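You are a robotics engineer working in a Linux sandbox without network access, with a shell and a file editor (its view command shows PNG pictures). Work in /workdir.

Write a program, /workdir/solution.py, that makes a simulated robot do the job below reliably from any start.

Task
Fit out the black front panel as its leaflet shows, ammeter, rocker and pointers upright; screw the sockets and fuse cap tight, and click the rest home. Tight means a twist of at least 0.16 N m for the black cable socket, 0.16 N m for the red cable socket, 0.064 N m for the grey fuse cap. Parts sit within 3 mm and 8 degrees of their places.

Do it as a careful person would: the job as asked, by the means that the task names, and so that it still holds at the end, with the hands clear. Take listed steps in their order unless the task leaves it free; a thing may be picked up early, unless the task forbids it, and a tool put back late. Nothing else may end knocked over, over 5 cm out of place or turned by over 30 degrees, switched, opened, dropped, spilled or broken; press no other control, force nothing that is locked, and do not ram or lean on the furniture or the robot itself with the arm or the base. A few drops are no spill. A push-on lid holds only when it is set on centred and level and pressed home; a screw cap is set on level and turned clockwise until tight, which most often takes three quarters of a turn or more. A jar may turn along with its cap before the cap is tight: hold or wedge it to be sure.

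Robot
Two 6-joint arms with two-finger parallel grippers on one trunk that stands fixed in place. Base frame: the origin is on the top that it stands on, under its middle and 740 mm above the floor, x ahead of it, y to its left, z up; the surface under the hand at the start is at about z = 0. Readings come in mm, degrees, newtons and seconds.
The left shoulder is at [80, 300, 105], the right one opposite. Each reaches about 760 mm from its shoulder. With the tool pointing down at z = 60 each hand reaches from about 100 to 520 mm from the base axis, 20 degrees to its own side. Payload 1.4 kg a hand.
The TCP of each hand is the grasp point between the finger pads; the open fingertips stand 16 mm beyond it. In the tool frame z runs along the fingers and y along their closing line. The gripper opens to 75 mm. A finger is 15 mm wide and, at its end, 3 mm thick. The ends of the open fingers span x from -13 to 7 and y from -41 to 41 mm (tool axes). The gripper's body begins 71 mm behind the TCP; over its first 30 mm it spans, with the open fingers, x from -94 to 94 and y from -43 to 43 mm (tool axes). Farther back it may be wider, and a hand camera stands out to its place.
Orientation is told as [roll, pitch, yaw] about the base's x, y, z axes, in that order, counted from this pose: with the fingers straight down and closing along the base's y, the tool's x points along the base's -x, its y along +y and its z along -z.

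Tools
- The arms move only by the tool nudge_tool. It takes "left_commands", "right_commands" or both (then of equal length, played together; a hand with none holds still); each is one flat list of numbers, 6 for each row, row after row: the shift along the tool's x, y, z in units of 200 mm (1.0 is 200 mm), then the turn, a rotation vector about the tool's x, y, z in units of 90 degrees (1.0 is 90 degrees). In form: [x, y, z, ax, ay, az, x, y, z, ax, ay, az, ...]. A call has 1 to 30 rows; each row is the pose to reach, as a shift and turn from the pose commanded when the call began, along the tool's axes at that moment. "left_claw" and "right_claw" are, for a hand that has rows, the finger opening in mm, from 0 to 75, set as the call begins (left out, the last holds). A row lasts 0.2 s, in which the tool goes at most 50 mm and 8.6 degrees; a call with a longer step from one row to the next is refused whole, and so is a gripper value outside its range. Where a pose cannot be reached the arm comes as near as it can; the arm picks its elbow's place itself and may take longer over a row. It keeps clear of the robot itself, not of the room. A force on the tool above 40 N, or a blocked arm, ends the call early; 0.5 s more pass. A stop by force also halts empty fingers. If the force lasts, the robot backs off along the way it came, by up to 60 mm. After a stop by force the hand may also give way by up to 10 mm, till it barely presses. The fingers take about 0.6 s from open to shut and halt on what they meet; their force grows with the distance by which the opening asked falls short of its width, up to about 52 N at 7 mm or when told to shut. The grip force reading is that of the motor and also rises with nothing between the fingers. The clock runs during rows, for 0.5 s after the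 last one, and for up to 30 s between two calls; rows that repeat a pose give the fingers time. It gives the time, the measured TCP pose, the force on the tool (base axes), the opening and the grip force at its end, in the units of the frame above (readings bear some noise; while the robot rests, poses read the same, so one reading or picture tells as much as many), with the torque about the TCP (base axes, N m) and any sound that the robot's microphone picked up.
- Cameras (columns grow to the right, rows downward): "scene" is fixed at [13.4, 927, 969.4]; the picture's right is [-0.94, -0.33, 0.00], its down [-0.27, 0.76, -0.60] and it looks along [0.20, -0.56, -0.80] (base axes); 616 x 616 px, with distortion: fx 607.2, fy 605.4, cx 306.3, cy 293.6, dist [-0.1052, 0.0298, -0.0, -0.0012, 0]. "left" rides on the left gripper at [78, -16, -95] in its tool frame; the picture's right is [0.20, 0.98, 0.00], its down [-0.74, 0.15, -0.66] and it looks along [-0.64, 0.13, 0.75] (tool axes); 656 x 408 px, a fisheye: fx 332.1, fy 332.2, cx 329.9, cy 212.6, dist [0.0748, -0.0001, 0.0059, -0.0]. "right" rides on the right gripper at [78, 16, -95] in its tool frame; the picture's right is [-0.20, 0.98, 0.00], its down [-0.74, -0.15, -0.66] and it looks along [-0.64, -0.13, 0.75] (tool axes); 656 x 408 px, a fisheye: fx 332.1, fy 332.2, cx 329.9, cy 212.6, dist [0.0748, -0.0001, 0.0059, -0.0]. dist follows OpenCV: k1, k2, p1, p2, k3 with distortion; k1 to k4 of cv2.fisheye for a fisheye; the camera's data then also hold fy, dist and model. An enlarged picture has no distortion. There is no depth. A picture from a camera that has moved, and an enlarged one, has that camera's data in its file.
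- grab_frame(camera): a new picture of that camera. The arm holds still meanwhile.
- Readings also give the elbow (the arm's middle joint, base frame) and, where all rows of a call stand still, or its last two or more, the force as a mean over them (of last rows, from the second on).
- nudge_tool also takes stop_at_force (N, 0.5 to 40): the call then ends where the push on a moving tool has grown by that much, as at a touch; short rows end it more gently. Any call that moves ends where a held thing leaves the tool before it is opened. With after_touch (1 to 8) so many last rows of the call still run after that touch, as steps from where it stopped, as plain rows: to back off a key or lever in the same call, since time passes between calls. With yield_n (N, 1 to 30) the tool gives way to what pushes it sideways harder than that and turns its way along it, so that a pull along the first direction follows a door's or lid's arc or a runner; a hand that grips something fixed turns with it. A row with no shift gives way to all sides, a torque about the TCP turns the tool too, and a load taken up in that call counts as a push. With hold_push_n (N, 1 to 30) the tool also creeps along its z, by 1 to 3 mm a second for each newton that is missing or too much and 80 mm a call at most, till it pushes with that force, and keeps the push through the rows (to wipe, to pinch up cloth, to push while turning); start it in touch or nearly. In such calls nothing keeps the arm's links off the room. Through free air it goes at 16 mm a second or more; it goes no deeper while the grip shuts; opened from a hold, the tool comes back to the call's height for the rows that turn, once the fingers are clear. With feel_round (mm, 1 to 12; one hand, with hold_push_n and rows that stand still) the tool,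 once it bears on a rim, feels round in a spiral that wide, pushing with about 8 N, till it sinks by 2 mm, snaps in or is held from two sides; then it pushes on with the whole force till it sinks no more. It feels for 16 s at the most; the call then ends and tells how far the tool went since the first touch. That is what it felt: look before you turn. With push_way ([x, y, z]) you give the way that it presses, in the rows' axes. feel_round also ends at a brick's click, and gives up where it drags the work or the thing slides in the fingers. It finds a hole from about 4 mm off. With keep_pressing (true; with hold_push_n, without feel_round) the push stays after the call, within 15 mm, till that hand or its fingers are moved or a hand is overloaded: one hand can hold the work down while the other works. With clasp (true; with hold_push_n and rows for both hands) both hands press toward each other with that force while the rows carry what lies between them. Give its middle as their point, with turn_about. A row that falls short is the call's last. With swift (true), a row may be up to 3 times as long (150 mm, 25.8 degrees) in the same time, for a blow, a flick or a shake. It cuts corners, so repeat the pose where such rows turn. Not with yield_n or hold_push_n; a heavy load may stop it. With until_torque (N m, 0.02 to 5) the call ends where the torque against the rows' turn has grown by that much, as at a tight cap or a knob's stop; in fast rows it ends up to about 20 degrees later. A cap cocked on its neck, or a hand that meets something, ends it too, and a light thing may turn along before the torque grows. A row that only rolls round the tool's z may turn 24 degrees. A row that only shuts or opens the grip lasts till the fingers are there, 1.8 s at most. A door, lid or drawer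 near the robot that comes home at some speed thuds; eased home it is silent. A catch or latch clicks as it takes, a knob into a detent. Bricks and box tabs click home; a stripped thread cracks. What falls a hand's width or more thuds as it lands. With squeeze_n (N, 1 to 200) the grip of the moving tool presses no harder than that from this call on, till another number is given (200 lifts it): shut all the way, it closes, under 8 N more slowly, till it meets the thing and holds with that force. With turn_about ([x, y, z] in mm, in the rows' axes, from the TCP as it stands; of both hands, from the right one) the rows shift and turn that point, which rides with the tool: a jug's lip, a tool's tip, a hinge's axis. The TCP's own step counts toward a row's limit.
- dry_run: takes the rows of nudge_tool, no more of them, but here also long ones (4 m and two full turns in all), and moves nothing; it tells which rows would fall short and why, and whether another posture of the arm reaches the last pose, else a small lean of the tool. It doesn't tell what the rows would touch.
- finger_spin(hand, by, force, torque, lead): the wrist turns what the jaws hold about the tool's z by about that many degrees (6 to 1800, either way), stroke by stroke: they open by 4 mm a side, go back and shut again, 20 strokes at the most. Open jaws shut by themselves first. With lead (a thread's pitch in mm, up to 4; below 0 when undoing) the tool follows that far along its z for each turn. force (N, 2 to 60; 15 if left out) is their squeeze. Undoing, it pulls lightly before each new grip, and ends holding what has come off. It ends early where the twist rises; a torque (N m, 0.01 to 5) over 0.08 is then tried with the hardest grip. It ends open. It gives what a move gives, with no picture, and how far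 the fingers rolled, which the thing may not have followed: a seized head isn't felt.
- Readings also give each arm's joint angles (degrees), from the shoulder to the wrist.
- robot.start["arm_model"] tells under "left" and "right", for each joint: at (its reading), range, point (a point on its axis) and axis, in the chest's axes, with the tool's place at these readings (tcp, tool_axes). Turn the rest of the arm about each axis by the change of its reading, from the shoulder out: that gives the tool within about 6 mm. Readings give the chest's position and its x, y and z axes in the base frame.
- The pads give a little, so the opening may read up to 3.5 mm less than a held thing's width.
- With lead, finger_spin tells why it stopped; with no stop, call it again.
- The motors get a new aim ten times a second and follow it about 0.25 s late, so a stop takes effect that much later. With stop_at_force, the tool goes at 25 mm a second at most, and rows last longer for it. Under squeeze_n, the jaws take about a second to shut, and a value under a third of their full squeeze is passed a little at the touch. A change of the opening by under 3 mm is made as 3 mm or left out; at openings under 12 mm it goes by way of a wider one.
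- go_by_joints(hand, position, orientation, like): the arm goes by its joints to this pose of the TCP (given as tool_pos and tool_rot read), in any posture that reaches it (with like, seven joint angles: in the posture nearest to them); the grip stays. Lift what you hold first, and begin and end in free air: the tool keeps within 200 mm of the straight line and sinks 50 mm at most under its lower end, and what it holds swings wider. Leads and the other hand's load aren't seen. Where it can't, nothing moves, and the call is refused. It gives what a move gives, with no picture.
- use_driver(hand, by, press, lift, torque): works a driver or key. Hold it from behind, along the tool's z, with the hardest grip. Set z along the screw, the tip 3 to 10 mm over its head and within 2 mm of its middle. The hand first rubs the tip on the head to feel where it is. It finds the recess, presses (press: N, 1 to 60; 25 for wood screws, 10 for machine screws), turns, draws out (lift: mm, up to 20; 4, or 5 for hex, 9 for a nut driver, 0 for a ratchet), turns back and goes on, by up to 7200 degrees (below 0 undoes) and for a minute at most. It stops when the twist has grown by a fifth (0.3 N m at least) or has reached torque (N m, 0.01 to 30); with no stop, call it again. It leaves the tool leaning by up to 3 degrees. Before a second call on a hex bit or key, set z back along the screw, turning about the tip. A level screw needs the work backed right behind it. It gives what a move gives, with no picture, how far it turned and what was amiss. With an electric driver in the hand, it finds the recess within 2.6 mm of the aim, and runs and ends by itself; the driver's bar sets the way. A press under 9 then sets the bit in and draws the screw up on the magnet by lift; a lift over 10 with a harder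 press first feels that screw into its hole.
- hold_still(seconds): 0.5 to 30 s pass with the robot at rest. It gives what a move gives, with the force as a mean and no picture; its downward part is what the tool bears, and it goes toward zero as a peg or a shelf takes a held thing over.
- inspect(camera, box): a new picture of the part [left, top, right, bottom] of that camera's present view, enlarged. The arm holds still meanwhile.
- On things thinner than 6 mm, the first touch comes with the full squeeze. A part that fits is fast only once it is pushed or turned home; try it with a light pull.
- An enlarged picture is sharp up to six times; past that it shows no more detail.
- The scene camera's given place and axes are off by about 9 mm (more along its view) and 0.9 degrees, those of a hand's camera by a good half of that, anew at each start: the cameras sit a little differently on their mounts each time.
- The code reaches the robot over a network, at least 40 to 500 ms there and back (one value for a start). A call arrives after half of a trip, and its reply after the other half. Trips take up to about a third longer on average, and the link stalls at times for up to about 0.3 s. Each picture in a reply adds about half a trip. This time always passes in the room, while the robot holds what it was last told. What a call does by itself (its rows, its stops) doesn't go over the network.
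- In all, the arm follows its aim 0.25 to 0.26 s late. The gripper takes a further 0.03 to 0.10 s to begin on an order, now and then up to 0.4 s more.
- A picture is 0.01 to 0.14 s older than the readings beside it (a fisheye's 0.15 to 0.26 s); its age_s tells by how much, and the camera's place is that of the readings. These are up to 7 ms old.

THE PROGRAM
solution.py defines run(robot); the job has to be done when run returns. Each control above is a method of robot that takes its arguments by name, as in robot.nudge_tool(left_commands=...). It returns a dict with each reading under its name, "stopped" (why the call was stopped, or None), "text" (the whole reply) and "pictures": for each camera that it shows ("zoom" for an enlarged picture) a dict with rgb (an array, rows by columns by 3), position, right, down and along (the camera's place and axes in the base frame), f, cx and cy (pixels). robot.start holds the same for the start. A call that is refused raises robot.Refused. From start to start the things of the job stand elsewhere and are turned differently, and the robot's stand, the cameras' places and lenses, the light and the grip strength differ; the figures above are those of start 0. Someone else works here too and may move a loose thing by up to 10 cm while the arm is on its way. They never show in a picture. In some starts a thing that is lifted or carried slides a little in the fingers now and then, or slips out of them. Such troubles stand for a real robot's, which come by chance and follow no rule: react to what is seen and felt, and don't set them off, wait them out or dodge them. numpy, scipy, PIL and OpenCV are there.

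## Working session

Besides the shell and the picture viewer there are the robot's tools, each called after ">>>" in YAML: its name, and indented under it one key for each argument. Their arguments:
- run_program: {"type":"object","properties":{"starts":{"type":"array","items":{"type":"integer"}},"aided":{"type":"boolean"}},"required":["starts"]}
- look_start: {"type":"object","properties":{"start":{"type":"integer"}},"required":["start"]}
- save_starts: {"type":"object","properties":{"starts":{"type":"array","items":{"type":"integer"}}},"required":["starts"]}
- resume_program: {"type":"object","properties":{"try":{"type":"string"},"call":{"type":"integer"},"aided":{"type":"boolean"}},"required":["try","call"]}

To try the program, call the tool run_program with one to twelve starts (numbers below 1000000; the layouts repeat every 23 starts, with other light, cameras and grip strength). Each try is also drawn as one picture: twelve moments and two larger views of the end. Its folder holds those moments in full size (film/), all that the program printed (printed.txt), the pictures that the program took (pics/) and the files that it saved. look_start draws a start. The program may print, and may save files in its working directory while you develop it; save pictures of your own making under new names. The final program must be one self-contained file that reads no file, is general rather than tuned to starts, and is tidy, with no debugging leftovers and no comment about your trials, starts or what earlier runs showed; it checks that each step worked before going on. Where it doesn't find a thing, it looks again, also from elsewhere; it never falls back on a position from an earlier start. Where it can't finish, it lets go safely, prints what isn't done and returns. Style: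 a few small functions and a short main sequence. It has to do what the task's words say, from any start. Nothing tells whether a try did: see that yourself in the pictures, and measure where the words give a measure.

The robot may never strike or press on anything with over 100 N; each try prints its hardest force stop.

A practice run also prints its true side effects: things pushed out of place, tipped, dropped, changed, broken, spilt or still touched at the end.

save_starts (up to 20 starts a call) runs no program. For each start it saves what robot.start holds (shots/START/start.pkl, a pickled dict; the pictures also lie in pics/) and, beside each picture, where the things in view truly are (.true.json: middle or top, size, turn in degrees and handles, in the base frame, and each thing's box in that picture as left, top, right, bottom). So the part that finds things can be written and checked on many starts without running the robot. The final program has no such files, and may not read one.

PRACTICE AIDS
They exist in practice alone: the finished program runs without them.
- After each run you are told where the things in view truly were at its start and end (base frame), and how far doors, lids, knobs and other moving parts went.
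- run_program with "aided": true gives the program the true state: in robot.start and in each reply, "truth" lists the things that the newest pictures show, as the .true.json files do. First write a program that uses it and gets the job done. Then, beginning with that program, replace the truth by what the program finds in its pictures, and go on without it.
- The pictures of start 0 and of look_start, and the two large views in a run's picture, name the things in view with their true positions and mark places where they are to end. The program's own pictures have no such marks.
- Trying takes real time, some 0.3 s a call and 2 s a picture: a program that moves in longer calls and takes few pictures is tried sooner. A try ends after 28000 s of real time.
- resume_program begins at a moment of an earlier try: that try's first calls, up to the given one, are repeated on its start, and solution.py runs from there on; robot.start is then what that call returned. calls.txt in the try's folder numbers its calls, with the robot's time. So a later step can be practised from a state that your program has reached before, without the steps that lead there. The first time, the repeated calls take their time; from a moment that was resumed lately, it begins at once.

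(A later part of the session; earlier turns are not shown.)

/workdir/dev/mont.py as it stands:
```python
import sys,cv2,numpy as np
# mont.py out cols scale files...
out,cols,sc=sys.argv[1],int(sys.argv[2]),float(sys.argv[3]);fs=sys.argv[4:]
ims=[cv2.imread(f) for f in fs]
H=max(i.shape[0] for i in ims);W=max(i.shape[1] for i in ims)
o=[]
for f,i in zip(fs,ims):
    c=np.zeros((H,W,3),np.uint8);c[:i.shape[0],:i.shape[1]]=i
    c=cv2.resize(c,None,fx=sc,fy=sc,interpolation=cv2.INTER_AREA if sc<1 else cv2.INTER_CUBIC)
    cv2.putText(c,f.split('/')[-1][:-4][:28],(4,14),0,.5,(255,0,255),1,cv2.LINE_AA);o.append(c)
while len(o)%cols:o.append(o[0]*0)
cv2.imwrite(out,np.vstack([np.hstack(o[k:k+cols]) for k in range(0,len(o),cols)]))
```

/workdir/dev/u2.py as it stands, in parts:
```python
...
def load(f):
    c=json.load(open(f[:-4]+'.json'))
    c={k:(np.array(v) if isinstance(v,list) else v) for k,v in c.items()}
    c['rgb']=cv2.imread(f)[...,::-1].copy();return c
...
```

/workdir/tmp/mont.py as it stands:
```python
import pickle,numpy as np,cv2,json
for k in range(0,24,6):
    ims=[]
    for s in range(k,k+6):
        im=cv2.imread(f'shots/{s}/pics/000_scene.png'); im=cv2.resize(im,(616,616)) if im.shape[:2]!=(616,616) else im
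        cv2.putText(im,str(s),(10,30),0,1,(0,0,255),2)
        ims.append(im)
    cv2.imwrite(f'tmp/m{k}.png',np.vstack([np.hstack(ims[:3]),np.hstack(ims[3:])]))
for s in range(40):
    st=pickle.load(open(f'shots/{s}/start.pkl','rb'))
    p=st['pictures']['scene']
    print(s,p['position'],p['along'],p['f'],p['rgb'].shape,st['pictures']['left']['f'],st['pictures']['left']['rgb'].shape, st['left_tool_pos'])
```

```bash
cd /workdir; cat dev/vis.py dev/models.py dev/u2.py
```

```text
# ---------------------------------------------------------------- shapes


def circle(diameter, z, x=0.0, y=0.0, n=32):
    a = np.linspace(0, 2 * np.pi, n, endpoint=False)
    return np.c_[x + diameter / 2 * np.cos(a), y + diameter / 2 * np.sin(a), np.full(n, z)]


def oblong(length, width, z, x=0.0, y=0.0):
    return np.array([[x + i * length / 2, y + j * width / 2, z]
                     for i, j in ((1, 1), (-1, 1), (-1, -1), (1, -1))])


def lathe(*rings):
    return np.vstack([circle(*ring) for ring in rings])


def block(length, width, low, high, x=0.0, y=0.0):
    return np.vstack([oblong(length, width, z, x, y) for z in (low, high)])


def trace(a, b, step):
    """Points along the line from a to b, each with the line's direction."""
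    n = max(1, round(norm(b - a) / step))
    points = a + np.outer((np.arange(n) + 0.5) / n, b - a)
    return np.c_[points, np.tile((b - a) / norm(b - a), (n, 1))]


class Shape:
    """Coloured convex solids, with outlines and white strokes drawn on faces that look up."""

    def __init__(self, solids, outlines=(), strokes=(), step=1.5):
        self.corners = np.vstack([points for _, points in solids])
        self.colours = [colour for colour, _ in solids]
        self.planes, edges = [], []
        for _, points in solids:
            hull = ConvexHull(points)
            self.planes.append(np.unique(hull.equations.round(4), axis=0))
            normal = hull.equations[:, :3]
            for face, k in np.ndindex(*hull.neighbors.shape):
                other = hull.neighbors[face, k]
                bend = normal[face] @ normal[other]
                if other > face and bend < 0.9999:
                    ends = points[np.delete(hull.simplices[face], k)]
                    edges += [[*s, *normal[face], *normal[other], bend < 0.85, 0]
                              for s in trace(*ends, step)]
        sides = [(a, b, 0) for loop in outlines for a, b in zip(loop, np.roll(loop, 1, 0))]
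        for a, b, white in sides + [(a, b, 1) for a, b in np.array(strokes, float)]:
            edges += [[*s, 0, 0, 1, 0, 0, 1, 1, white] for s in trace(a, b, step)]
        self.edges = np.array(edges)

    def hits(self, eye, points, margin=0.0):
        """For each solid, the share of the way from eye to each point at which it is met."""
        found = []
        for planes in self.planes:
            rate = (points - eye) @ planes[:, :3].T + 1e-12
            share = -(planes[:, :3] @ eye + planes[:, 3] - margin) / rate
            enter = np.where(rate < 0, share, 0).max(1)
            found.append(np.where(enter < np.where(rate > 0, share, 9).min(1), enter, np.inf))
        return np.array(found)

    def seen_edges(self, eye):
        e = self.edges
        one, other = (((eye - e[:, :3]) * e[:, k:k + 3]).sum(1) > 0 for k in (6, 9))
        e = e[(one != other) | (one & (e[:, 12] > 0))]
        return e[self.hits(eye, e[:, :3], -0.05).min(0) > 1]


# ---------------------------------------------------------------- pictures


def to_pixels(lens, points):
    """Where points, given in the camera's own axes, appear in its picture."""
    side = norm(points[..., :2], axis=-1, keepdims=True) + 1e-9
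    if "dist" in lens:
        angle = np.arctan2(side, points[..., 2:])
        radius = angle * np.polyval([*lens["dist"][3::-1], 1], angle ** 2)
    else:
        radius = side / np.maximum(points[..., 2:], 1e-3)
    focal = lens["f"], lens.get("fy", lens["f"])
    return points[..., :2] / side * radius * focal + (lens["cx"], lens["cy"])


class View:
    """A picture, the pose of its camera and the (shape, pose) pairs that block its sight."""

    def __init__(self, picture, camera, screens=()):
        self.lens, self.camera, self.screens = picture, camera, list(screens)
        self.rgb = cv2.GaussianBlur(picture["rgb"].astype(np.float32), (0, 0), 0.7)

    def pixels(self, points):
        return to_pixels(self.lens, apply(inv(self.camera), points))

    def sample(self, pixels, image=None):
        maps = pixels.astype(np.float32)
        return cv2.remap(self.rgb if image is None else image, maps[..., 0], maps[..., 1],
                         cv2.INTER_LINEAR, borderMode=cv2.BORDER_REPLICATE)

    def shows(self, points):
        u = self.pixels(points)
        seen = ((u > 3) & (u < np.array(self.rgb.shape[1::-1]) - 4)).all(1)
        for shape, pose in self.screens:
            back = inv(pose)
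            seen &= shape.hits(apply(back, self.camera[:3, 3]), apply(back, points), 1.5).min(0) > 1
        return seen

    def edges(self, shape, pose):
        """Visible edge points of a shape, their pixels, normals and which are white strokes."""
        e = shape.seen_edges((inv(pose) @ self.camera)[:3, 3])
        e = e[self.shows(apply(pose, e[:, :3]))]
        u = self.pixels(apply(pose, e[:, :3]))
        along = self.pixels(apply(pose, e[:, :3] + 0.1 * e[:, 3:6])) - u
        across = along[:, ::-1] * (1, -1) / (norm(along, axis=1, keepdims=True) + 1e-9)
        return e[:, :3], u, across, e[:, 13] > 0

    def scale(self, pose):
        """Pixels to the millimetre at a pose."""
        return self.lens["f"] / norm(pose[:3, 3] - self.camera[:3, 3])


def match_edges(view, shape, pose, reach):
    """Looks across each visible edge, up to reach mm, for where the picture has it."""
    points, u, across, white = view.edges(shape, pose)
    if len(points) < 8:
        return None
    scale = view.scale(pose)
    span = max(reach * scale, 2.0)
    steps = np.arange(-int(2 * span + 3 * scale) - 8, int(2 * span + 3 * scale) + 9) / 2
    profile = np.sqrt(view.sample(u[:, None] + steps[:, None] * across[:, None]) + 10)
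    blur = 2 * max(0.8, span / 10)
    strength = norm(gaussian_filter1d(profile, blur, 1, order=1), axis=2) * blur
    line = gaussian_filter1d(profile.min(2), 2 * max(0.6, 0.4 * scale), 1)
    line -= grey_opening(line, size=(1, int(2 * max(6, 3.5 * scale)) | 1))
    strength[white] = line[white] / 2
    left, peak, right = strength[:, :-2], strength[:, 1:-1], strength[:, 2:]
    steps = steps[1:-1]
    peaks = peak * ((peak >= left) & (peak > right) & (abs(steps) <= span))
    best = np.arange(len(u)), (np.sqrt(peaks) * np.exp(-(steps / span) ** 2)).argmax(1)
    bulge = (right - left)[best] / np.maximum(2 * peak - left - right, 1e-6)[best]
    offset = steps[best[1]] + np.clip(bulge, -1, 1) / 4
    weight = peaks[best] ** 2 / (peaks[best] ** 2 + 0.25 ** 2)
    return points, across, (u * across).sum(1) + offset, weight, max(span / 4, 0.5)


def align(view, shape, start, slack, tries=1500):
    """The pose near start whose white strokes best cover the picture's, by a narrowing search."""
    rng, size = np.random.default_rng(0), view.scale(start)
    grey = np.sqrt(view.rgb.min(2) + 10)
    ground = cv2.morphologyEx(grey, cv2.MORPH_OPEN, np.ones((int(max(6, 4 * size)) | 1,) * 2))
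    marks = (grey - ground > 1) & (ground < 0.85 * np.percentile(grey, 95))
    gap = cv2.distanceTransform((~marks).astype(np.uint8), cv2.DIST_L2, 3) / size
    eye = (inv(start) @ view.camera)[:3, 3]
    for width in (1, 0.5, 0.3, 0.2, 0.12, 0.07, 0.04):
        points, u, _, white = view.edges(shape, start)
        if white.sum() < 8:
            break
        slopes = np.array([view.pixels(apply(start @ motion(probe), points[white])) - u[white]
                           for probe in np.eye(6) * 0.01]) / 0.01
        moves = rng.normal(size=(tries, 6)) * slack * width
        moves[0] = 0
        far = view.sample(u[white] + np.tensordot(moves, slopes, 1), gap)
        start = start @ motion(moves[np.minimum(far, 1 + 5 * width).mean(1).argmin()])
    return start


def fit(views, shape, start, slack, reaches=(4, 2.5, 1.5, 0.8, 0.5)):
    """Lays a shape onto the pictures' edges, near start (slack: six spreads in its own axes).

    Returns its pose and the share of its visible edges that the pictures bear out."""
    x, support, probes = np.zeros(6), 0.0, np.eye(6) * 0.01
    for reach in reaches:
        matches = [(view, match_edges(view, shape, start @ motion(x), reach)) for view in views]
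        matches = [(view, *match) for view, match in matches if match]
        if not matches:
            return start, 0.0

        def misfit(v):
            pose = start @ motion(v)
            return np.concatenate([((view.pixels(apply(pose, p)) * n).sum(1) - aim) / spread
                                   for view, p, n, aim, _, spread in matches])

        weight = np.concatenate([match[4] for match in matches])
        error = misfit(x)
        slope = np.array([misfit(x + probe) - error for probe in probes]).T / 0.01
        prior, change = np.diag(10 / np.square(slack)), np.zeros(6)
        for _ in range(6):
            trust = weight / (1 + (error + slope @ change) ** 2)
            change = -np.linalg.solve((slope.T * trust) @ slope + prior,
                                      (slope.T * trust) @ error + prior @ x)
        x += change
        support = np.mean(weight * (abs(error + slope @ change) < 2))
    return start @ motion(x), support


def panel_shape():
    dots = [(-2 + r * np.cos(a), y + r * np.sin(a)) for y, r in ((54, 22), (-4, 18))
            for a in np.radians(np.arange(-120, 121, 24))] + [(-103, 60), (-103, -60)]
    strokes = [((x - i, y - j, 0), (x + i, y + j, 0)) for x, y in dots
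               for i, j in ((0.1, 0), (0, 0.1))]
    strokes += [((x, -82, 0), (x, 82, 0)) for x in (108.7, -34.8)]
    strokes += [((-28, y, 0), (102, y, 0)) for y in (88.8, -88.8)]
    outlines = [circle(20.3, 0, 72, y, 16) for y in (-22, -64)]
    return Shape([("dark", block(230, 190, -20, 0))], outlines, strokes, step=4)
PANEL=panel_shape()
def finger(side):
    return np.array([[x,side*y,z] for x,y,z in [(-5,0,16),(7,0,16),(-5,3,16),(7,3,16),(-45,1,-33),(10,1,-33),(-45,11,-33),(10,11,-33)]],float)
def finger_root(side):
    return np.array([[x,side*y,z] for x,y,z in [(-45,1,-33),(10,1,-33),(-45,11,-33),(10,11,-33),(-94,0,-60),(-94,25,-60),(-94,0,-80),(-94,27,-80),(11,0,-80),(11,27,-80)]],float)
FINGERS={s:Shape([('dark',finger(s)),('dark',finger_root(s))]) for s in (1,-1)}
import pickle,json,glob,sys,time
for f in ('geo','kin','vis','models'): exec(open(f'/workdir/dev/{f}.py').read())
np.set_printoptions(precision=2,suppress=True,linewidth=170)
def campose(c):
    T=np.eye(4);T[:3,:3]=Rotation.from_matrix(np.array([c['right'],c['down'],c['along']]).T).as_matrix();T[:3,3]=c['position'];return T
def toolpose(r):
    T=shift(*r['left_tool_pos']);T[:3,:3]=Rotation.from_euler('xyz',r['left_tool_rot'],degrees=True).as_matrix()@np.diag([-1.,1,-1]);return T
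def load(f):
    c=json.load(open(f[:-4]+'.json'))
    c={k:(np.array(v) if isinstance(v,list) else v) for k,v in c.items()}
    c['rgb']=cv2.imread(f)[...,::-1].copy();return c
def save(f,im): cv2.imwrite(f,np.ascontiguousarray(im[...,::-1]))
def draw(view,items,s=2,box=None,im=None):
    im=view.lens['rgb'] if im is None else im;o=np.zeros(2)
    if box is not None: im=im[max(box[1],0):box[3],max(box[0],0):box[2]];o=np.maximum(box[:2],0)
    im=cv2.resize(im,None,fx=s,fy=s,interpolation=cv2.INTER_CUBIC)
    for sh,T in items:
        for u in view.edges(sh,T)[1]: cv2.circle(im,tuple(np.round(((u-o+.5)*s-.5)*16).astype(int)),12,(255,0,255),-1,cv2.LINE_AA,4)
    return im
def tile(ims,cols):
    H=max(i.shape[0] for i in ims);W=max(i.shape[1] for i in ims);o=[]
    for i in ims:
        c=np.zeros((H,W,3),np.uint8);c[:i.shape[0],:i.shape[1]]=i;o.append(c)
    while len(o)%cols:o.append(o[0]*0)
    return np.vstack([np.hstack(o[k:k+cols]) for k in range(0,len(o),cols)])

from scipy.spatial import cKDTree
def fit_params(build,x0,sig,reaches=(2,1,.6,.4,.3),step=.02,verbose=True):
    """build(x)-> list of (view,shape,pose)"""
    x0=np.array(x0,float);x=x0.copy();sig=np.array(sig,float)
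    for reach in reaches:
        data=[]
        for v,sh,T in build(x):
            m=match_edges(v,sh,T,reach);p,n,aim,w,spread=m
            u=v.pixels(apply(T,p));data.append((u+n*(aim-(u*n).sum(1))[:,None],n,w,spread))
        def res(x):
            o=[]
            for (v,sh,T),(m,n,w,spread) in zip(build(x),data):
                _,u,a,_=v.edges(sh,T)
                f=lambda n:np.c_[n[:,0]**2-n[:,1]**2,2*n[:,0]*n[:,1]]*15
                _,i=cKDTree(np.c_[u,f(a)]).query(np.c_[m,f(n)]);o.append(((m-u[i])*a[i]).sum(1)*np.sign((a[i]*n).sum(1))/spread)
            return np.concatenate(o)
        w=np.concatenate([d[2] for d in data]);e=res(x)
        J=np.array([np.clip((res(x+step*d)-e)/step,-60,60) for d in np.eye(len(x))]).T;dx=np.zeros(len(x));Pm=np.diag(3/sig**2)
        for _ in range(8):
            t=w/(1+(e+J@dx)**2);dx=-np.linalg.solve((J.T*t)@J+Pm,(J.T*t)@e+Pm@(x-x0))
        x+=dx
    if verbose: print('support',np.mean(w*(abs(e+J@dx)<2)).round(2),'sd',np.sqrt(np.diag(inv((J.T*t)@J+Pm))))
    return x
```

```bash
cd /workdir; cat dev/t3.py dev/t4.py dev/t5.py dev/e5.py; ls runs/006_start0/pics | head -50; ls shots/0 shots/0/pics; cat runs/012_start0/calls.txt | head -20
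```

```text
exec(open('/workdir/dev/u2.py').read())
for run,C in [('010_start0',[335,450,36]),('010_start6',[378,376,36]),('010_start29',[378,376,36])]:
    recs=pickle.load(open(f'runs/{run}/recs.pkl','rb'));out=[];ims=[]
    last=None
    for tag,r,c in recs:
        T=toolpose(r);cam=campose(c);w=r['left_width']
        v=View(c,cam,[(FINGERS[s],T@shift(0,s*w/2,0)) for s in (1,-1)])
        cands=[]
        starts=[shift(C[0]+dx,C[1]+dy,46) for dx,dy in ((0,0),(15,15),(-15,15),(15,-15),(-15,-15))] if tag in('pose','start','step0') else [last]
        for s in starts:
            if len(starts)>1: s=align(v,PANEL,s,np.array([15,15,6,2.5,2.5,2]))
            P,q=fit([v],PANEL,s,[30,30,20,6,6,6],(3,2,1.5,1));cands.append((q,P))
        q,P=max(cands,key=lambda x:x[0]);P,q=fit([v],PANEL,P,[30,30,20,6,6,6],(2,1,.5,.5));last=P
        if tag!='step':print(tag,round(q,2),six(P),len(v.edges(PANEL,P)[0]),np.array([c[0] for c in cands]))
        out.append((tag,r,inv(P)@cam,q,cam))
        if len(ims)<5 and tag=='pose': ims.append(draw(v,[(PANEL,P)],1))
    pickle.dump(out,open(f'tmp/pnp_{run}.pkl','wb'))
    save(f'tmp/a_{run}.png',tile(ims[:4],2))
exec(open('/workdir/dev/u2.py').read())
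LINKS=[((60,300,105),(0,0,-1),0),((20,0,0),(0,1,0),0),((0,0,264),(0,1,0),90),((245,0,60),(0,1,0),0),((74,0,0),(0,0,1),90),((0,0,0),(-1,0,0),0)]
TOOL=shift(166.3,0,-44)@turn(0,90,0)
MASS=[(0,(0,0,0)),(1.3,(0,0,132)),(.9,(122,0,54)),(.46,(55,0,54)),(.35,(35,0,0)),(.55,(75,0,0))]
def frames(q,dl=None):
    T=np.eye(4);F=[]
    for k,((o,a,z),x) in enumerate(zip(LINKS,q)):
        T=T@shift(*o)
        if dl is not None: T=T@motion(dl[k])
        T=T@turn(*(np.array(a)*(x-z)));F.append(T)
    return F
def grav(q):
    F=frames(q);c=[apply(T,p) for T,(m,p) in zip(F,MASS)]
    return np.array([sum((F[j][:3,:3]@LINKS[j][1])@np.cross(c[k]-F[j][:3,3],[0,0,-9.81e-3*MASS[k][0]]) for k in range(j,6)) for j in range(6)])
def ikq(r):
    q=np.delete(r['left_joint angles'],2);return q
if __name__=='__main__':
  for run in ['010_start0','010_start6','010_start29']:
    D=pickle.load(open(f'tmp/pnp_{run}.pkl','rb'));recs=pickle.load(open(f'runs/{run}/recs.pkl','rb'))
    Q=np.array([ikq(d[1]) for d in D]);G=np.array([grav(q) for q in Q])
    M0=inv(toolpose(D[0][1]))@D[0][4]
    def pred(x,i):
        q=Q[i]+x[:6]+x[6:12]*G[i];return frames(q)[-1]@TOOL@M0@motion(x[12:18])
    def pan(x): return motion(x[18:24])
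    sig=np.r_[[3]*6,[.01,1,1,2,5,5],[5]*3,[.7]*3,1e3,1e3,1e3,.5,.5,10]
    x=np.zeros(24);x[18:21]=[350,420,45]
    use=[i for i,d in enumerate(D) if d[0] in('pose','step0','start') and d[3]>.62]
    for rnd in range(2):
        def res(x): return np.r_[np.concatenate([six(inv(D[i][2])@inv(pan(x))@pred(x,i))/[.5,.5,.5,.15,.15,.15] for i in use]),x/sig]
        f=least_squares(res,x,loss='soft_l1');x=f.x
        if rnd==0:
            for i,(tag,r,c) in enumerate(recs):
                if tag in('pose','step0','start'):
                    T=toolpose(r);cam=campose(c);v=View(c,cam,[(FINGERS[s],T@shift(0,s*37.5,0)) for s in (1,-1)])
                    P0=cam@inv(pred(x,i))@pan(x);P=align(v,PANEL,P0,np.array([3,3,3,1,1,1]));P,q=fit([v],PANEL,P,[30,30,20,6,6,6],(2,1.5,1,.5,.5))
                    D[i]=(tag,r,inv(P)@cam,q,cam)
            use=[i for i,d in enumerate(D) if d[0] in('pose','step0','start') and d[3]>.55]
    pickle.dump(D,open(f'tmp/pnp_{run}.pkl','wb'))
    print(run,len(use),'off',x[:6],'sag',x[6:12],'\n cam',x[12:18],'panel',x[18:])
    R=np.array([six(inv(D[i][2])@inv(pan(x))@pred(x,i)) for i in use]);print(' rms',R.std(0),'max',abs(R).max(0))
    Rt=np.array([(inv(pan(x))@pred(x,i)@inv(M0))[:3,3]-(D[i][2]@inv(M0))[:3,3] for i in range(len(D))]);print(' tcp rms',Rt[use].std(0),'max',abs(Rt[use]).max(0))
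    if run=='010_start0': print(np.c_[Rt,[(D[i][2]@inv(M0))[:3,3] for i in range(len(D))],[d[1]['left_tool_pos'] for d in D]][27:])
  print(G.min(0),G.max(0))
exec(open('/workdir/dev/u2.py').read())
recs=pickle.load(open('runs/012_start0/recs.pkl','rb'))
print([r['left_width'] for r,c in recs], inv(read_tool(recs[0][0]))@read_camera(recs[0][1]))
def fing(s,x):
    xa,t0,xb,xc,y0,t1,t2=x
    return Shape([('dark',np.array([[a,s*b,c] for a,b,c in [(xa,0,16),(7,0,16),(xa,t0,16),(7,t0,16),(xb,y0,-10),(xc,y0,-10),(xb,t2,-10),(xc,t1,-10)]],float))],step=.7)
def cut(sh):
    sh.edges=sh.edges[sh.edges[:,2]>-9];return sh
V=[(r['left_width'],View(c,np.eye(4)),inv(read_tool(r))@read_camera(c)) for r,c in recs[:6:2]]
def build(x):
    F={s:cut(fing(s,x[6:])) for s in (1,-1)}
    return [(v,F[s],inv(M@motion(x[:6]))@shift(0,s*w/2,0)) for w,v,M in V for s in (1,-1)]
x=np.array([6.85,-5.6,-2.76,.26,.33,-.06,-5,3,-26,8,0,6,6])
ims=[draw(v,[(sh,T) for vv,sh,T in build(x) if vv is v],1,[0,250,656,600]) for w,v,M in V]
x=fit_params(build,x,[10,10,10,.3,.3,.3,2,1,5,3,1,3,3],(6,5,4,3,2,1,.6,.4,.3,.3));print(x)
ims+=[draw(v,[(sh,T) for vv,sh,T in build(x) if vv is v],1,[0,250,656,600]) for w,v,M in V]
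save('tmp/a.png',tile(ims,3))
np.set_printoptions(precision=1,suppress=True,linewidth=170)
import re
def rows(frm,poses): return [float(x) for T in poses for x in six(inv(frm)@T)/[200,200,200,90,90,90]]
def extra(r): return ' / '.join(l for l in r['text'].split('\n') if not l.startswith(('left_','right_','chest','clock')))
def run(robot):
    import pickle
    recs=[];log=open('log.txt','w')
    r=robot.go_by_joints(hand='left',position=[330,130,150],orientation=[0,0,-60]);print(extra(r))
    for w in (75,40,12,0):
        r=robot.nudge_tool(left_commands=[0]*24,left_claw=w)
        for box in ([200,60,440,300],[130,8,530,408]):
            c=robot.inspect(camera='left',box=box)['pictures']['zoom'];recs.append(({k:v for k,v in r.items() if k!='pictures'},c))
    pickle.dump(recs,open('recs.pkl','wb'))
    r=robot.go_by_joints(hand='left',position=[300,300,120],orientation=[0,0,0])
    T=downward((300,300,120),0)
    for w in (30,60):
      robot.nudge_tool(left_commands=[0]*24,left_claw=w)
      for tilt in (0,-10,-20,-30,-40):
        out=[]
        for yaw in range(-105,106,15):
            rs=[180,150,130,120,110,100,90,80,70,60]
            d=robot.dry_run(left_commands=rows(T,[downward((60+r,300,20),yaw,tilt) for r in rs]))['text']
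            m=re.search(r'short: row (\d+)',d);k=int(m.group(1))-1 if m else len(rs)
            out.append('%4s'%(rs[k-1] if k else '-')+('j' if 'joint' in d else ' '))
        print(w,tilt,''.join(out),file=log)
000_left.json
000_left.png
000_right.json
000_right.png
000_scene.json
000_scene.png
006_left.json
006_left.png
007_zoom.json
007_zoom.png
011_left.json
011_left.png
012_zoom.json
012_zoom.png
017_left.json
017_left.png
018_zoom.json
018_zoom.png
023_left.json
023_left.png
024_zoom.json
024_zoom.png
029_left.json
029_left.png
030_zoom.json
030_zoom.png
035_left.json
035_left.png
036_zoom.json
036_zoom.png
041_left.json
041_left.png
042_zoom.json
042_zoom.png
046_left.json
046_left.png
047_zoom.json
047_zoom.png
052_left.json
052_left.png
053_zoom.json
053_zoom.png
058_left.json
058_left.png
059_zoom.json
059_zoom.png
064_left.json
064_left.png
065_zoom.json
065_zoom.png
shots/0:
pics
start.pkl

shots/0/pics:
000_left.json
000_left.png
000_left.true.json
000_right.json
000_right.png
000_right.true.json
000_scene.json
000_scene.png
000_scene.true.json
1 1.2 s go_by_joints
2 2.9 s nudge_tool
3 3.1 s inspect
4 3.4 s inspect
5 5.2 s nudge_tool
6 5.4 s inspect
7 5.7 s inspect
8 7.6 s nudge_tool
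9 7.8 s inspect
10 8.2 s inspect
11 10.1 s nudge_tool
12 10.3 s inspect
13 10.6 s inspect
14 12.1 s go_by_joints
15 13.8 s nudge_tool
16 14.0 s dry_run
17 14.3 s dry_run
18 14.5 s dry_run
19 14.7 s dry_run
20 15.0 s dry_run
```

View /workdir/start0/pics/000_scene.png

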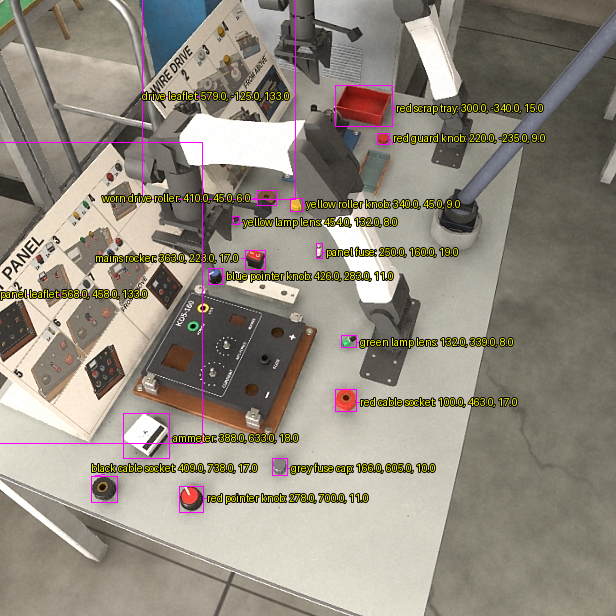

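```bash
cd /workdir; ls runs/006_start0/pics/*zoom.png | wc -l; python3 dev/mont.py tmp/a.png 4 0.6 runs/006_start0/pics/*zoom.png; cat shots/0/pics/000_scene.true.json | head -60; cat runs/006_start0/printed.txt | head -40
```

```text
11
{"time_s": 0.0, "things": [{"name": "panel fuse", "centre": [250.0, 160.0, 19.0], "size": [10.0, 10.0, 38.0], "yaw": 104.0, "tilt": 0, "foot_top_z": [0.0, 38.0], "box": [316, 243, 322, 258]}, {"name": "ammeter", "centre": [388.0, 633.0, 18.0], "size": [52.0, 52.0, 35.0], "yaw": -103.0, "tilt": 0, "foot_top_z": [0.0, 35.0], "box": [123, 413, 169, 458]}, {"name": "mains rocker", "centre": [363.0, 223.0, 17.0], "size": [24.0, 32.0, 34.0], "yaw": -92.0, "tilt": 0, "foot_top_z": [0.0, 34.0], "box": [245, 250, 265, 269]}, {"name": "green lamp lens", "centre": [132.0, 339.0, 8.0], "size": [16.0, 16.0, 30.0], "yaw": 52.0, "tilt": 95, "foot_top_z": [-1.0, 17.0], "box": [341, 335, 356, 347]}, {"name": "yellow lamp lens", "centre": [454.0, 132.0, 8.0], "size": [16.0, 16.0, 30.0], "yaw": 40.0, "tilt": 95, "foot_top_z": [-1.0, 17.0], "box": [232, 216, 239, 224]}, {"name": "black cable socket", "centre": [409.0, 738.0, 17.0], "size": [36.0, 36.0, 33.0], "yaw": -79.0, "tilt": 0, "foot_top_z": [0.0, 33.0], "box": [91, 476, 117, 502]}, {"name": "red cable socket", "centre": [100.0, 463.0, 17.0], "size": [36.0, 36.0, 33.0], "yaw": 90.0, "tilt": 0, "foot_top_z": [0.0, 33.0], "box": [335, 389, 356, 411]}, {"name": "grey fuse cap", "centre": [166.0, 605.0, 10.0], "size": [22.0, 22.0, 20.0], "yaw": -132.0, "tilt": 0, "foot_top_z": [0.0, 21.0], "box": [272, 458, 287, 475]}, {"name": "red pointer knob", "centre": [278.0, 700.0, 11.0], "size": [36.0, 36.0, 21.0], "yaw": -130.0, "tilt": 0, "foot_top_z": [0.0, 21.0], "box": [179, 486, 203, 512]}, {"name": "blue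 pointer knob", "centre": [426.0, 283.0, 11.0], "size": [28.0, 28.0, 21.0], "yaw": -34.0, "tilt": 0, "foot_top_z": [0.0, 21.0], "box": [208, 268, 222, 284]}, {"name": "red scrap tray", "centre": [300.0, -340.0, 15.0], "size": [100.0, 120.0, 30.0], "yaw": -90.0, "tilt": 0, "foot_top_z": [0.0, 30.0], "box": [335, 85, 392, 126]}, {"name": "red guard knob", "centre": [220.0, -235.0, 9.0], "size": [27.0, 27.0, 17.0], "yaw": 180.0, "tilt": 0, "foot_top_z": [0.0, 17.0], "box": [377, 133, 389, 144]}, {"name": "panel leaflet", "centre": [568.0, 458.0, 133.0], "size": [420.0, 193.0, 265.0], "yaw": -93.0, "tilt": 0, "foot_top_z": [0.0, 265.0], "box": [-26, 142, 202, 443]}, {"name": "drive leaflet", "centre": [579.0, -125.0, 133.0], "size": [420.0, 193.0, 265.0], "yaw": -90.0, "tilt": 0, "foot_top_z": [0.0, 265.0], "box": [142, -11, 295, 199]}, {"name": "worn drive roller", "centre": [410.0, 45.0, 6.0], "size": [40.0, 40.0, 12.0], "yaw": -90.0, "tilt": 0, "foot_top_z": [0.0, 12.0], "box": [257, 190, 276, 205]}, {"name": "yellow roller knob", "centre": [340.0, 45.0, 9.0], "size": [27.0, 27.0, 17.0], "yaw": 180.0, "tilt": 0, "foot_top_z": [0.0, 17.0], "box": [290, 198, 302, 211]}]}[454. 132.   8.] [396.4 150.   60. ] [ 24.2   5.7 116.   28.3  90.5   0.9]
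 t 5.1 cmd [396.4 150.   60. ] err [ 0.2 -1.6  2. ] [-0.2 -0.2  0. ] F [0.3 0.9 1.3] w 75.1 q [ 24.4   5.6 115.6  28.5  90.5   1.2] 
[250. 160.  19.] [198.1 190.8  71. ] [ 39.  -42.4 145.9  46.5  91.3   2.3]
 t 9.8 cmd [198.1 190.8  71. ] err [-0.2  0.9 41.4] [ 0.1  0.1 -0.1] F [ 1.3 -0.7  1.4] w 75.1 q [ 38.8 -41.6 136.2  55.5  91.2   1.9] 
[363. 223.  17.] [303.4 232.   69. ] [ 15.9 -21.4 137.   34.4  90.8   1.4]
 t 14.5 cmd [303.4 232.   69. ] err [-0.2  1.  40.5] [-0.1  0.  -0.1] F [ 0.7 -0.2  0.5] w 75.1 q [ 15.5 -22.7 128.4  44.3  90.5   1. ] 
[426. 283.  11.] [365.8 279.8  63. ] [  4.   -8.  128.7  29.3  90.7   1.1]
 t 19.0 cmd [365.8 279.8  63. ] err [-0.1  1.2 39.6] [-0.  -0.2 -0.2] F [0.3 0.  1.2] w 75.1 q [  3.7 -10.3 121.4  38.6  90.4   0.7] 
[166. 605.  10.] [152.  546.3  62. ] [-69.3 -18.4 136.7  31.7  90.8   1.4]
 t 25.1 cmd [152.  546.3  62. ] err [-0.4 -0.5 41.1] [-0.2  0.1 -0.3] F [0.2 0.8 1.9] w 75.1 q [-69.3 -20.  128.2  42.   90.6   1. ] 
[278. 700.  11.] [254.5 644.4  63. ] [-60.4  11.2 108.8  29.9  90.5   0.8]
 t 29.9 cmd [254.5 644.4  63. ] err [ 0.4  2.2 42.8] [ 0.4 -0.1  0.1] F [-1.1  0.4  1.6] w 75.1 q [-60.5   9.5 101.   39.   90.6   0.8] 
[409. 738.  17.] [376.3 687.3  69. ] [-50.7  33.8  75.6  40.5  90.4   0.7]
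 t 35.0 cmd [376.3 687.3  69. ] err [-1.7  2.3 36.5] [-0.3  0.2  0.3] F [2.1 2.5 1.4] w 75.1 q [-51.   34.2  66.7  49.5  90.4   0.7] 
[388. 633.  18.] [350.2 586.   70. ] [-44.5  13.3 104.6  32.1  90.5   0.8]
 t 39.7 cmd [350.2 586.   70. ] err [-0.5  1.1 41.4] [-0.3  0.1  0. ] F [1.5 0.8 0.9] w 75.1 q [-44.7  12.2  96.3  41.8  90.3   0.7] 
[330. 485.  45.] [301.5 458.2 114.3] [-33.3   4.  102.   64.   90.2   1.1]
 t 44.4 cmd [301.5 458.2 114.3] err [-0.   1.2 40.7] [-0.1  0.4 -0. ] F [1.  1.2 1.3] w 75.1 q [-33.4   4.8  91.9  73.7  90.3   1. ] 
[245. 440.  45.] [217.8 411.9 114.3] [-35.5 -17.  120.5  66.5  90.3   1.6]
 t 48.7 cmd [217.8 411.9 114.3] err [ 0.9  0.1 40. ] [ 0.1  0.1 -0.3] F [1.4 0.6 0.6] w 75.1 q [-35.3 -16.1 110.7  75.4  90.3   1.5] 
[340. 290.  15.] [301.2 285.4  84.3] [  3.4  -5.6 118.3  57.3  90.2   1.3]
 t 54.0 cmd [301.2 285.4  84.3] err [ 0.9  1.6 40.6] [0.  0.1 0. ] F [1.5 0.5 0.4] w 75.1 q [  3.   -6.1 109.5  66.6  90.1   1. ] 
```

View /workdir/tmp/a.png

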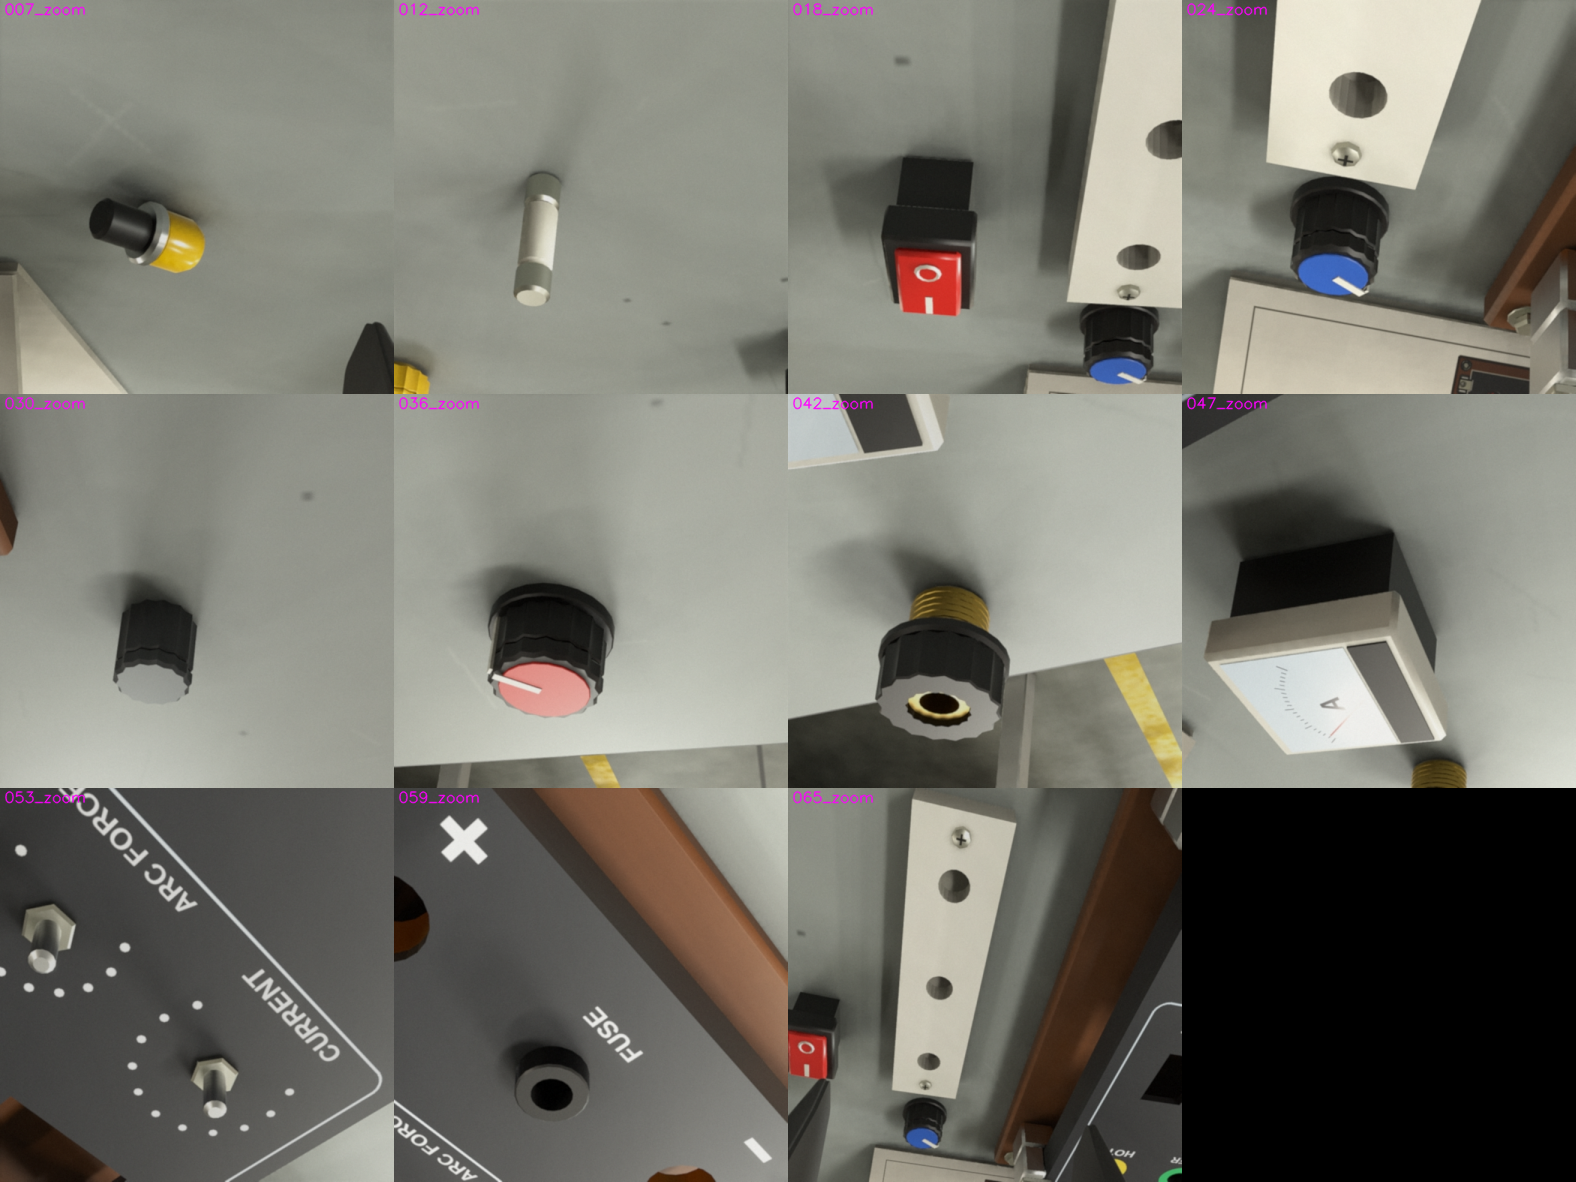

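```bash
cd /workdir; python3 dev/mont.py tmp/a.png 3 0.85 runs/006_start0/pics/{007,012,018,036,030,042}_zoom.png; cat runs/006_start0/pics/007_zoom.json; cat dev/mont.py; python3 - <<'E'
import pickle
s=pickle.load(open('/workdir/shots/0/start.pkl','rb'))
print(s.keys()); print(s['text'][:1500]); print(s['pictures']['left'].keys())
E
```

```text
{"position": [284.3, 178.1, 105.5], "right": [0.223, 0.9692, -0.1042], "down": [0.3434, 0.0219, 0.9389], "along": [0.9123, -0.2451, -0.328], "f": 1373.6, "cx": 304.8, "cy": 581.9, "age_s": 0.217}import sys,cv2,numpy as np
# mont.py out cols scale files...
out,cols,sc=sys.argv[1],int(sys.argv[2]),float(sys.argv[3]);fs=sys.argv[4:]
ims=[cv2.imread(f) for f in fs]
H=max(i.shape[0] for i in ims);W=max(i.shape[1] for i in ims)
o=[]
for f,i in zip(fs,ims):
    c=np.zeros((H,W,3),np.uint8);c[:i.shape[0],:i.shape[1]]=i
    c=cv2.resize(c,None,fx=sc,fy=sc,interpolation=cv2.INTER_AREA if sc<1 else cv2.INTER_CUBIC)
    cv2.putText(c,f.split('/')[-1][:-4][:28],(4,14),0,.5,(255,0,255),1,cv2.LINE_AA);o.append(c)
while len(o)%cols:o.append(o[0]*0)
cv2.imwrite(out,np.vstack([np.hstack(o[k:k+cols]) for k in range(0,len(o),cols)]))
dict_keys(['stopped', 'text', 'clock', 'left_tool_pos', 'left_tool_rot', 'left_ft_force', 'left_torque', 'left_width', 'left_grip_force', 'left_joint angles', 'left_elbow', 'right_tool_pos', 'right_tool_rot', 'right_ft_force', 'right_torque', 'right_width', 'right_grip_force', 'right_joint angles', 'right_elbow', 'chest position', 'chest axes', 'pictures', 'arm_model'])
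clock: 0.0
left_tool_pos: [396.7, 296.6, 117.2]
left_tool_rot: [-0.3, 0.9, 0.1]
left_ft_force: [0.4, -0.8, 0.3]
left_torque: [-0.03, -0.01, -0.02]
left_width: 75.1
left_grip_force: 0.1
left_joint angles: [0.3, 25.2, 0.0, 75.6, 80.0, 89.7, 0.4]
left_elbow: [192.0, 299.0, 344.1]
right_tool_pos: [397.6, -296.9, 121.8]
right_tool_rot: [0.2, 1.2, 0.0]
right_ft_force: [-0.1, 1.2, -0.2]
right_torque: [-0.05, 0.01, 0.0]
right_width: 75.1
right_grip_force: 0.1
right_joint angles: [0.4, 25.9, 0.0, 73.7, 81.6, 89.8, 0.4]
right_elbow: [194.9, -299.0, 343.0]
chest position: [-0.1, -0.1, 105.1]
chest axes: [[1.0, 0.0, 0.0], [0.0, 1.0, 0.0], [0.0, 0.0, 1.0]]
dict_keys(['position', 'right', 'down', 'along', 'f', 'cx', 'cy', 'fy', 'dist', 'model', 'age_s', 'rgb'])
```

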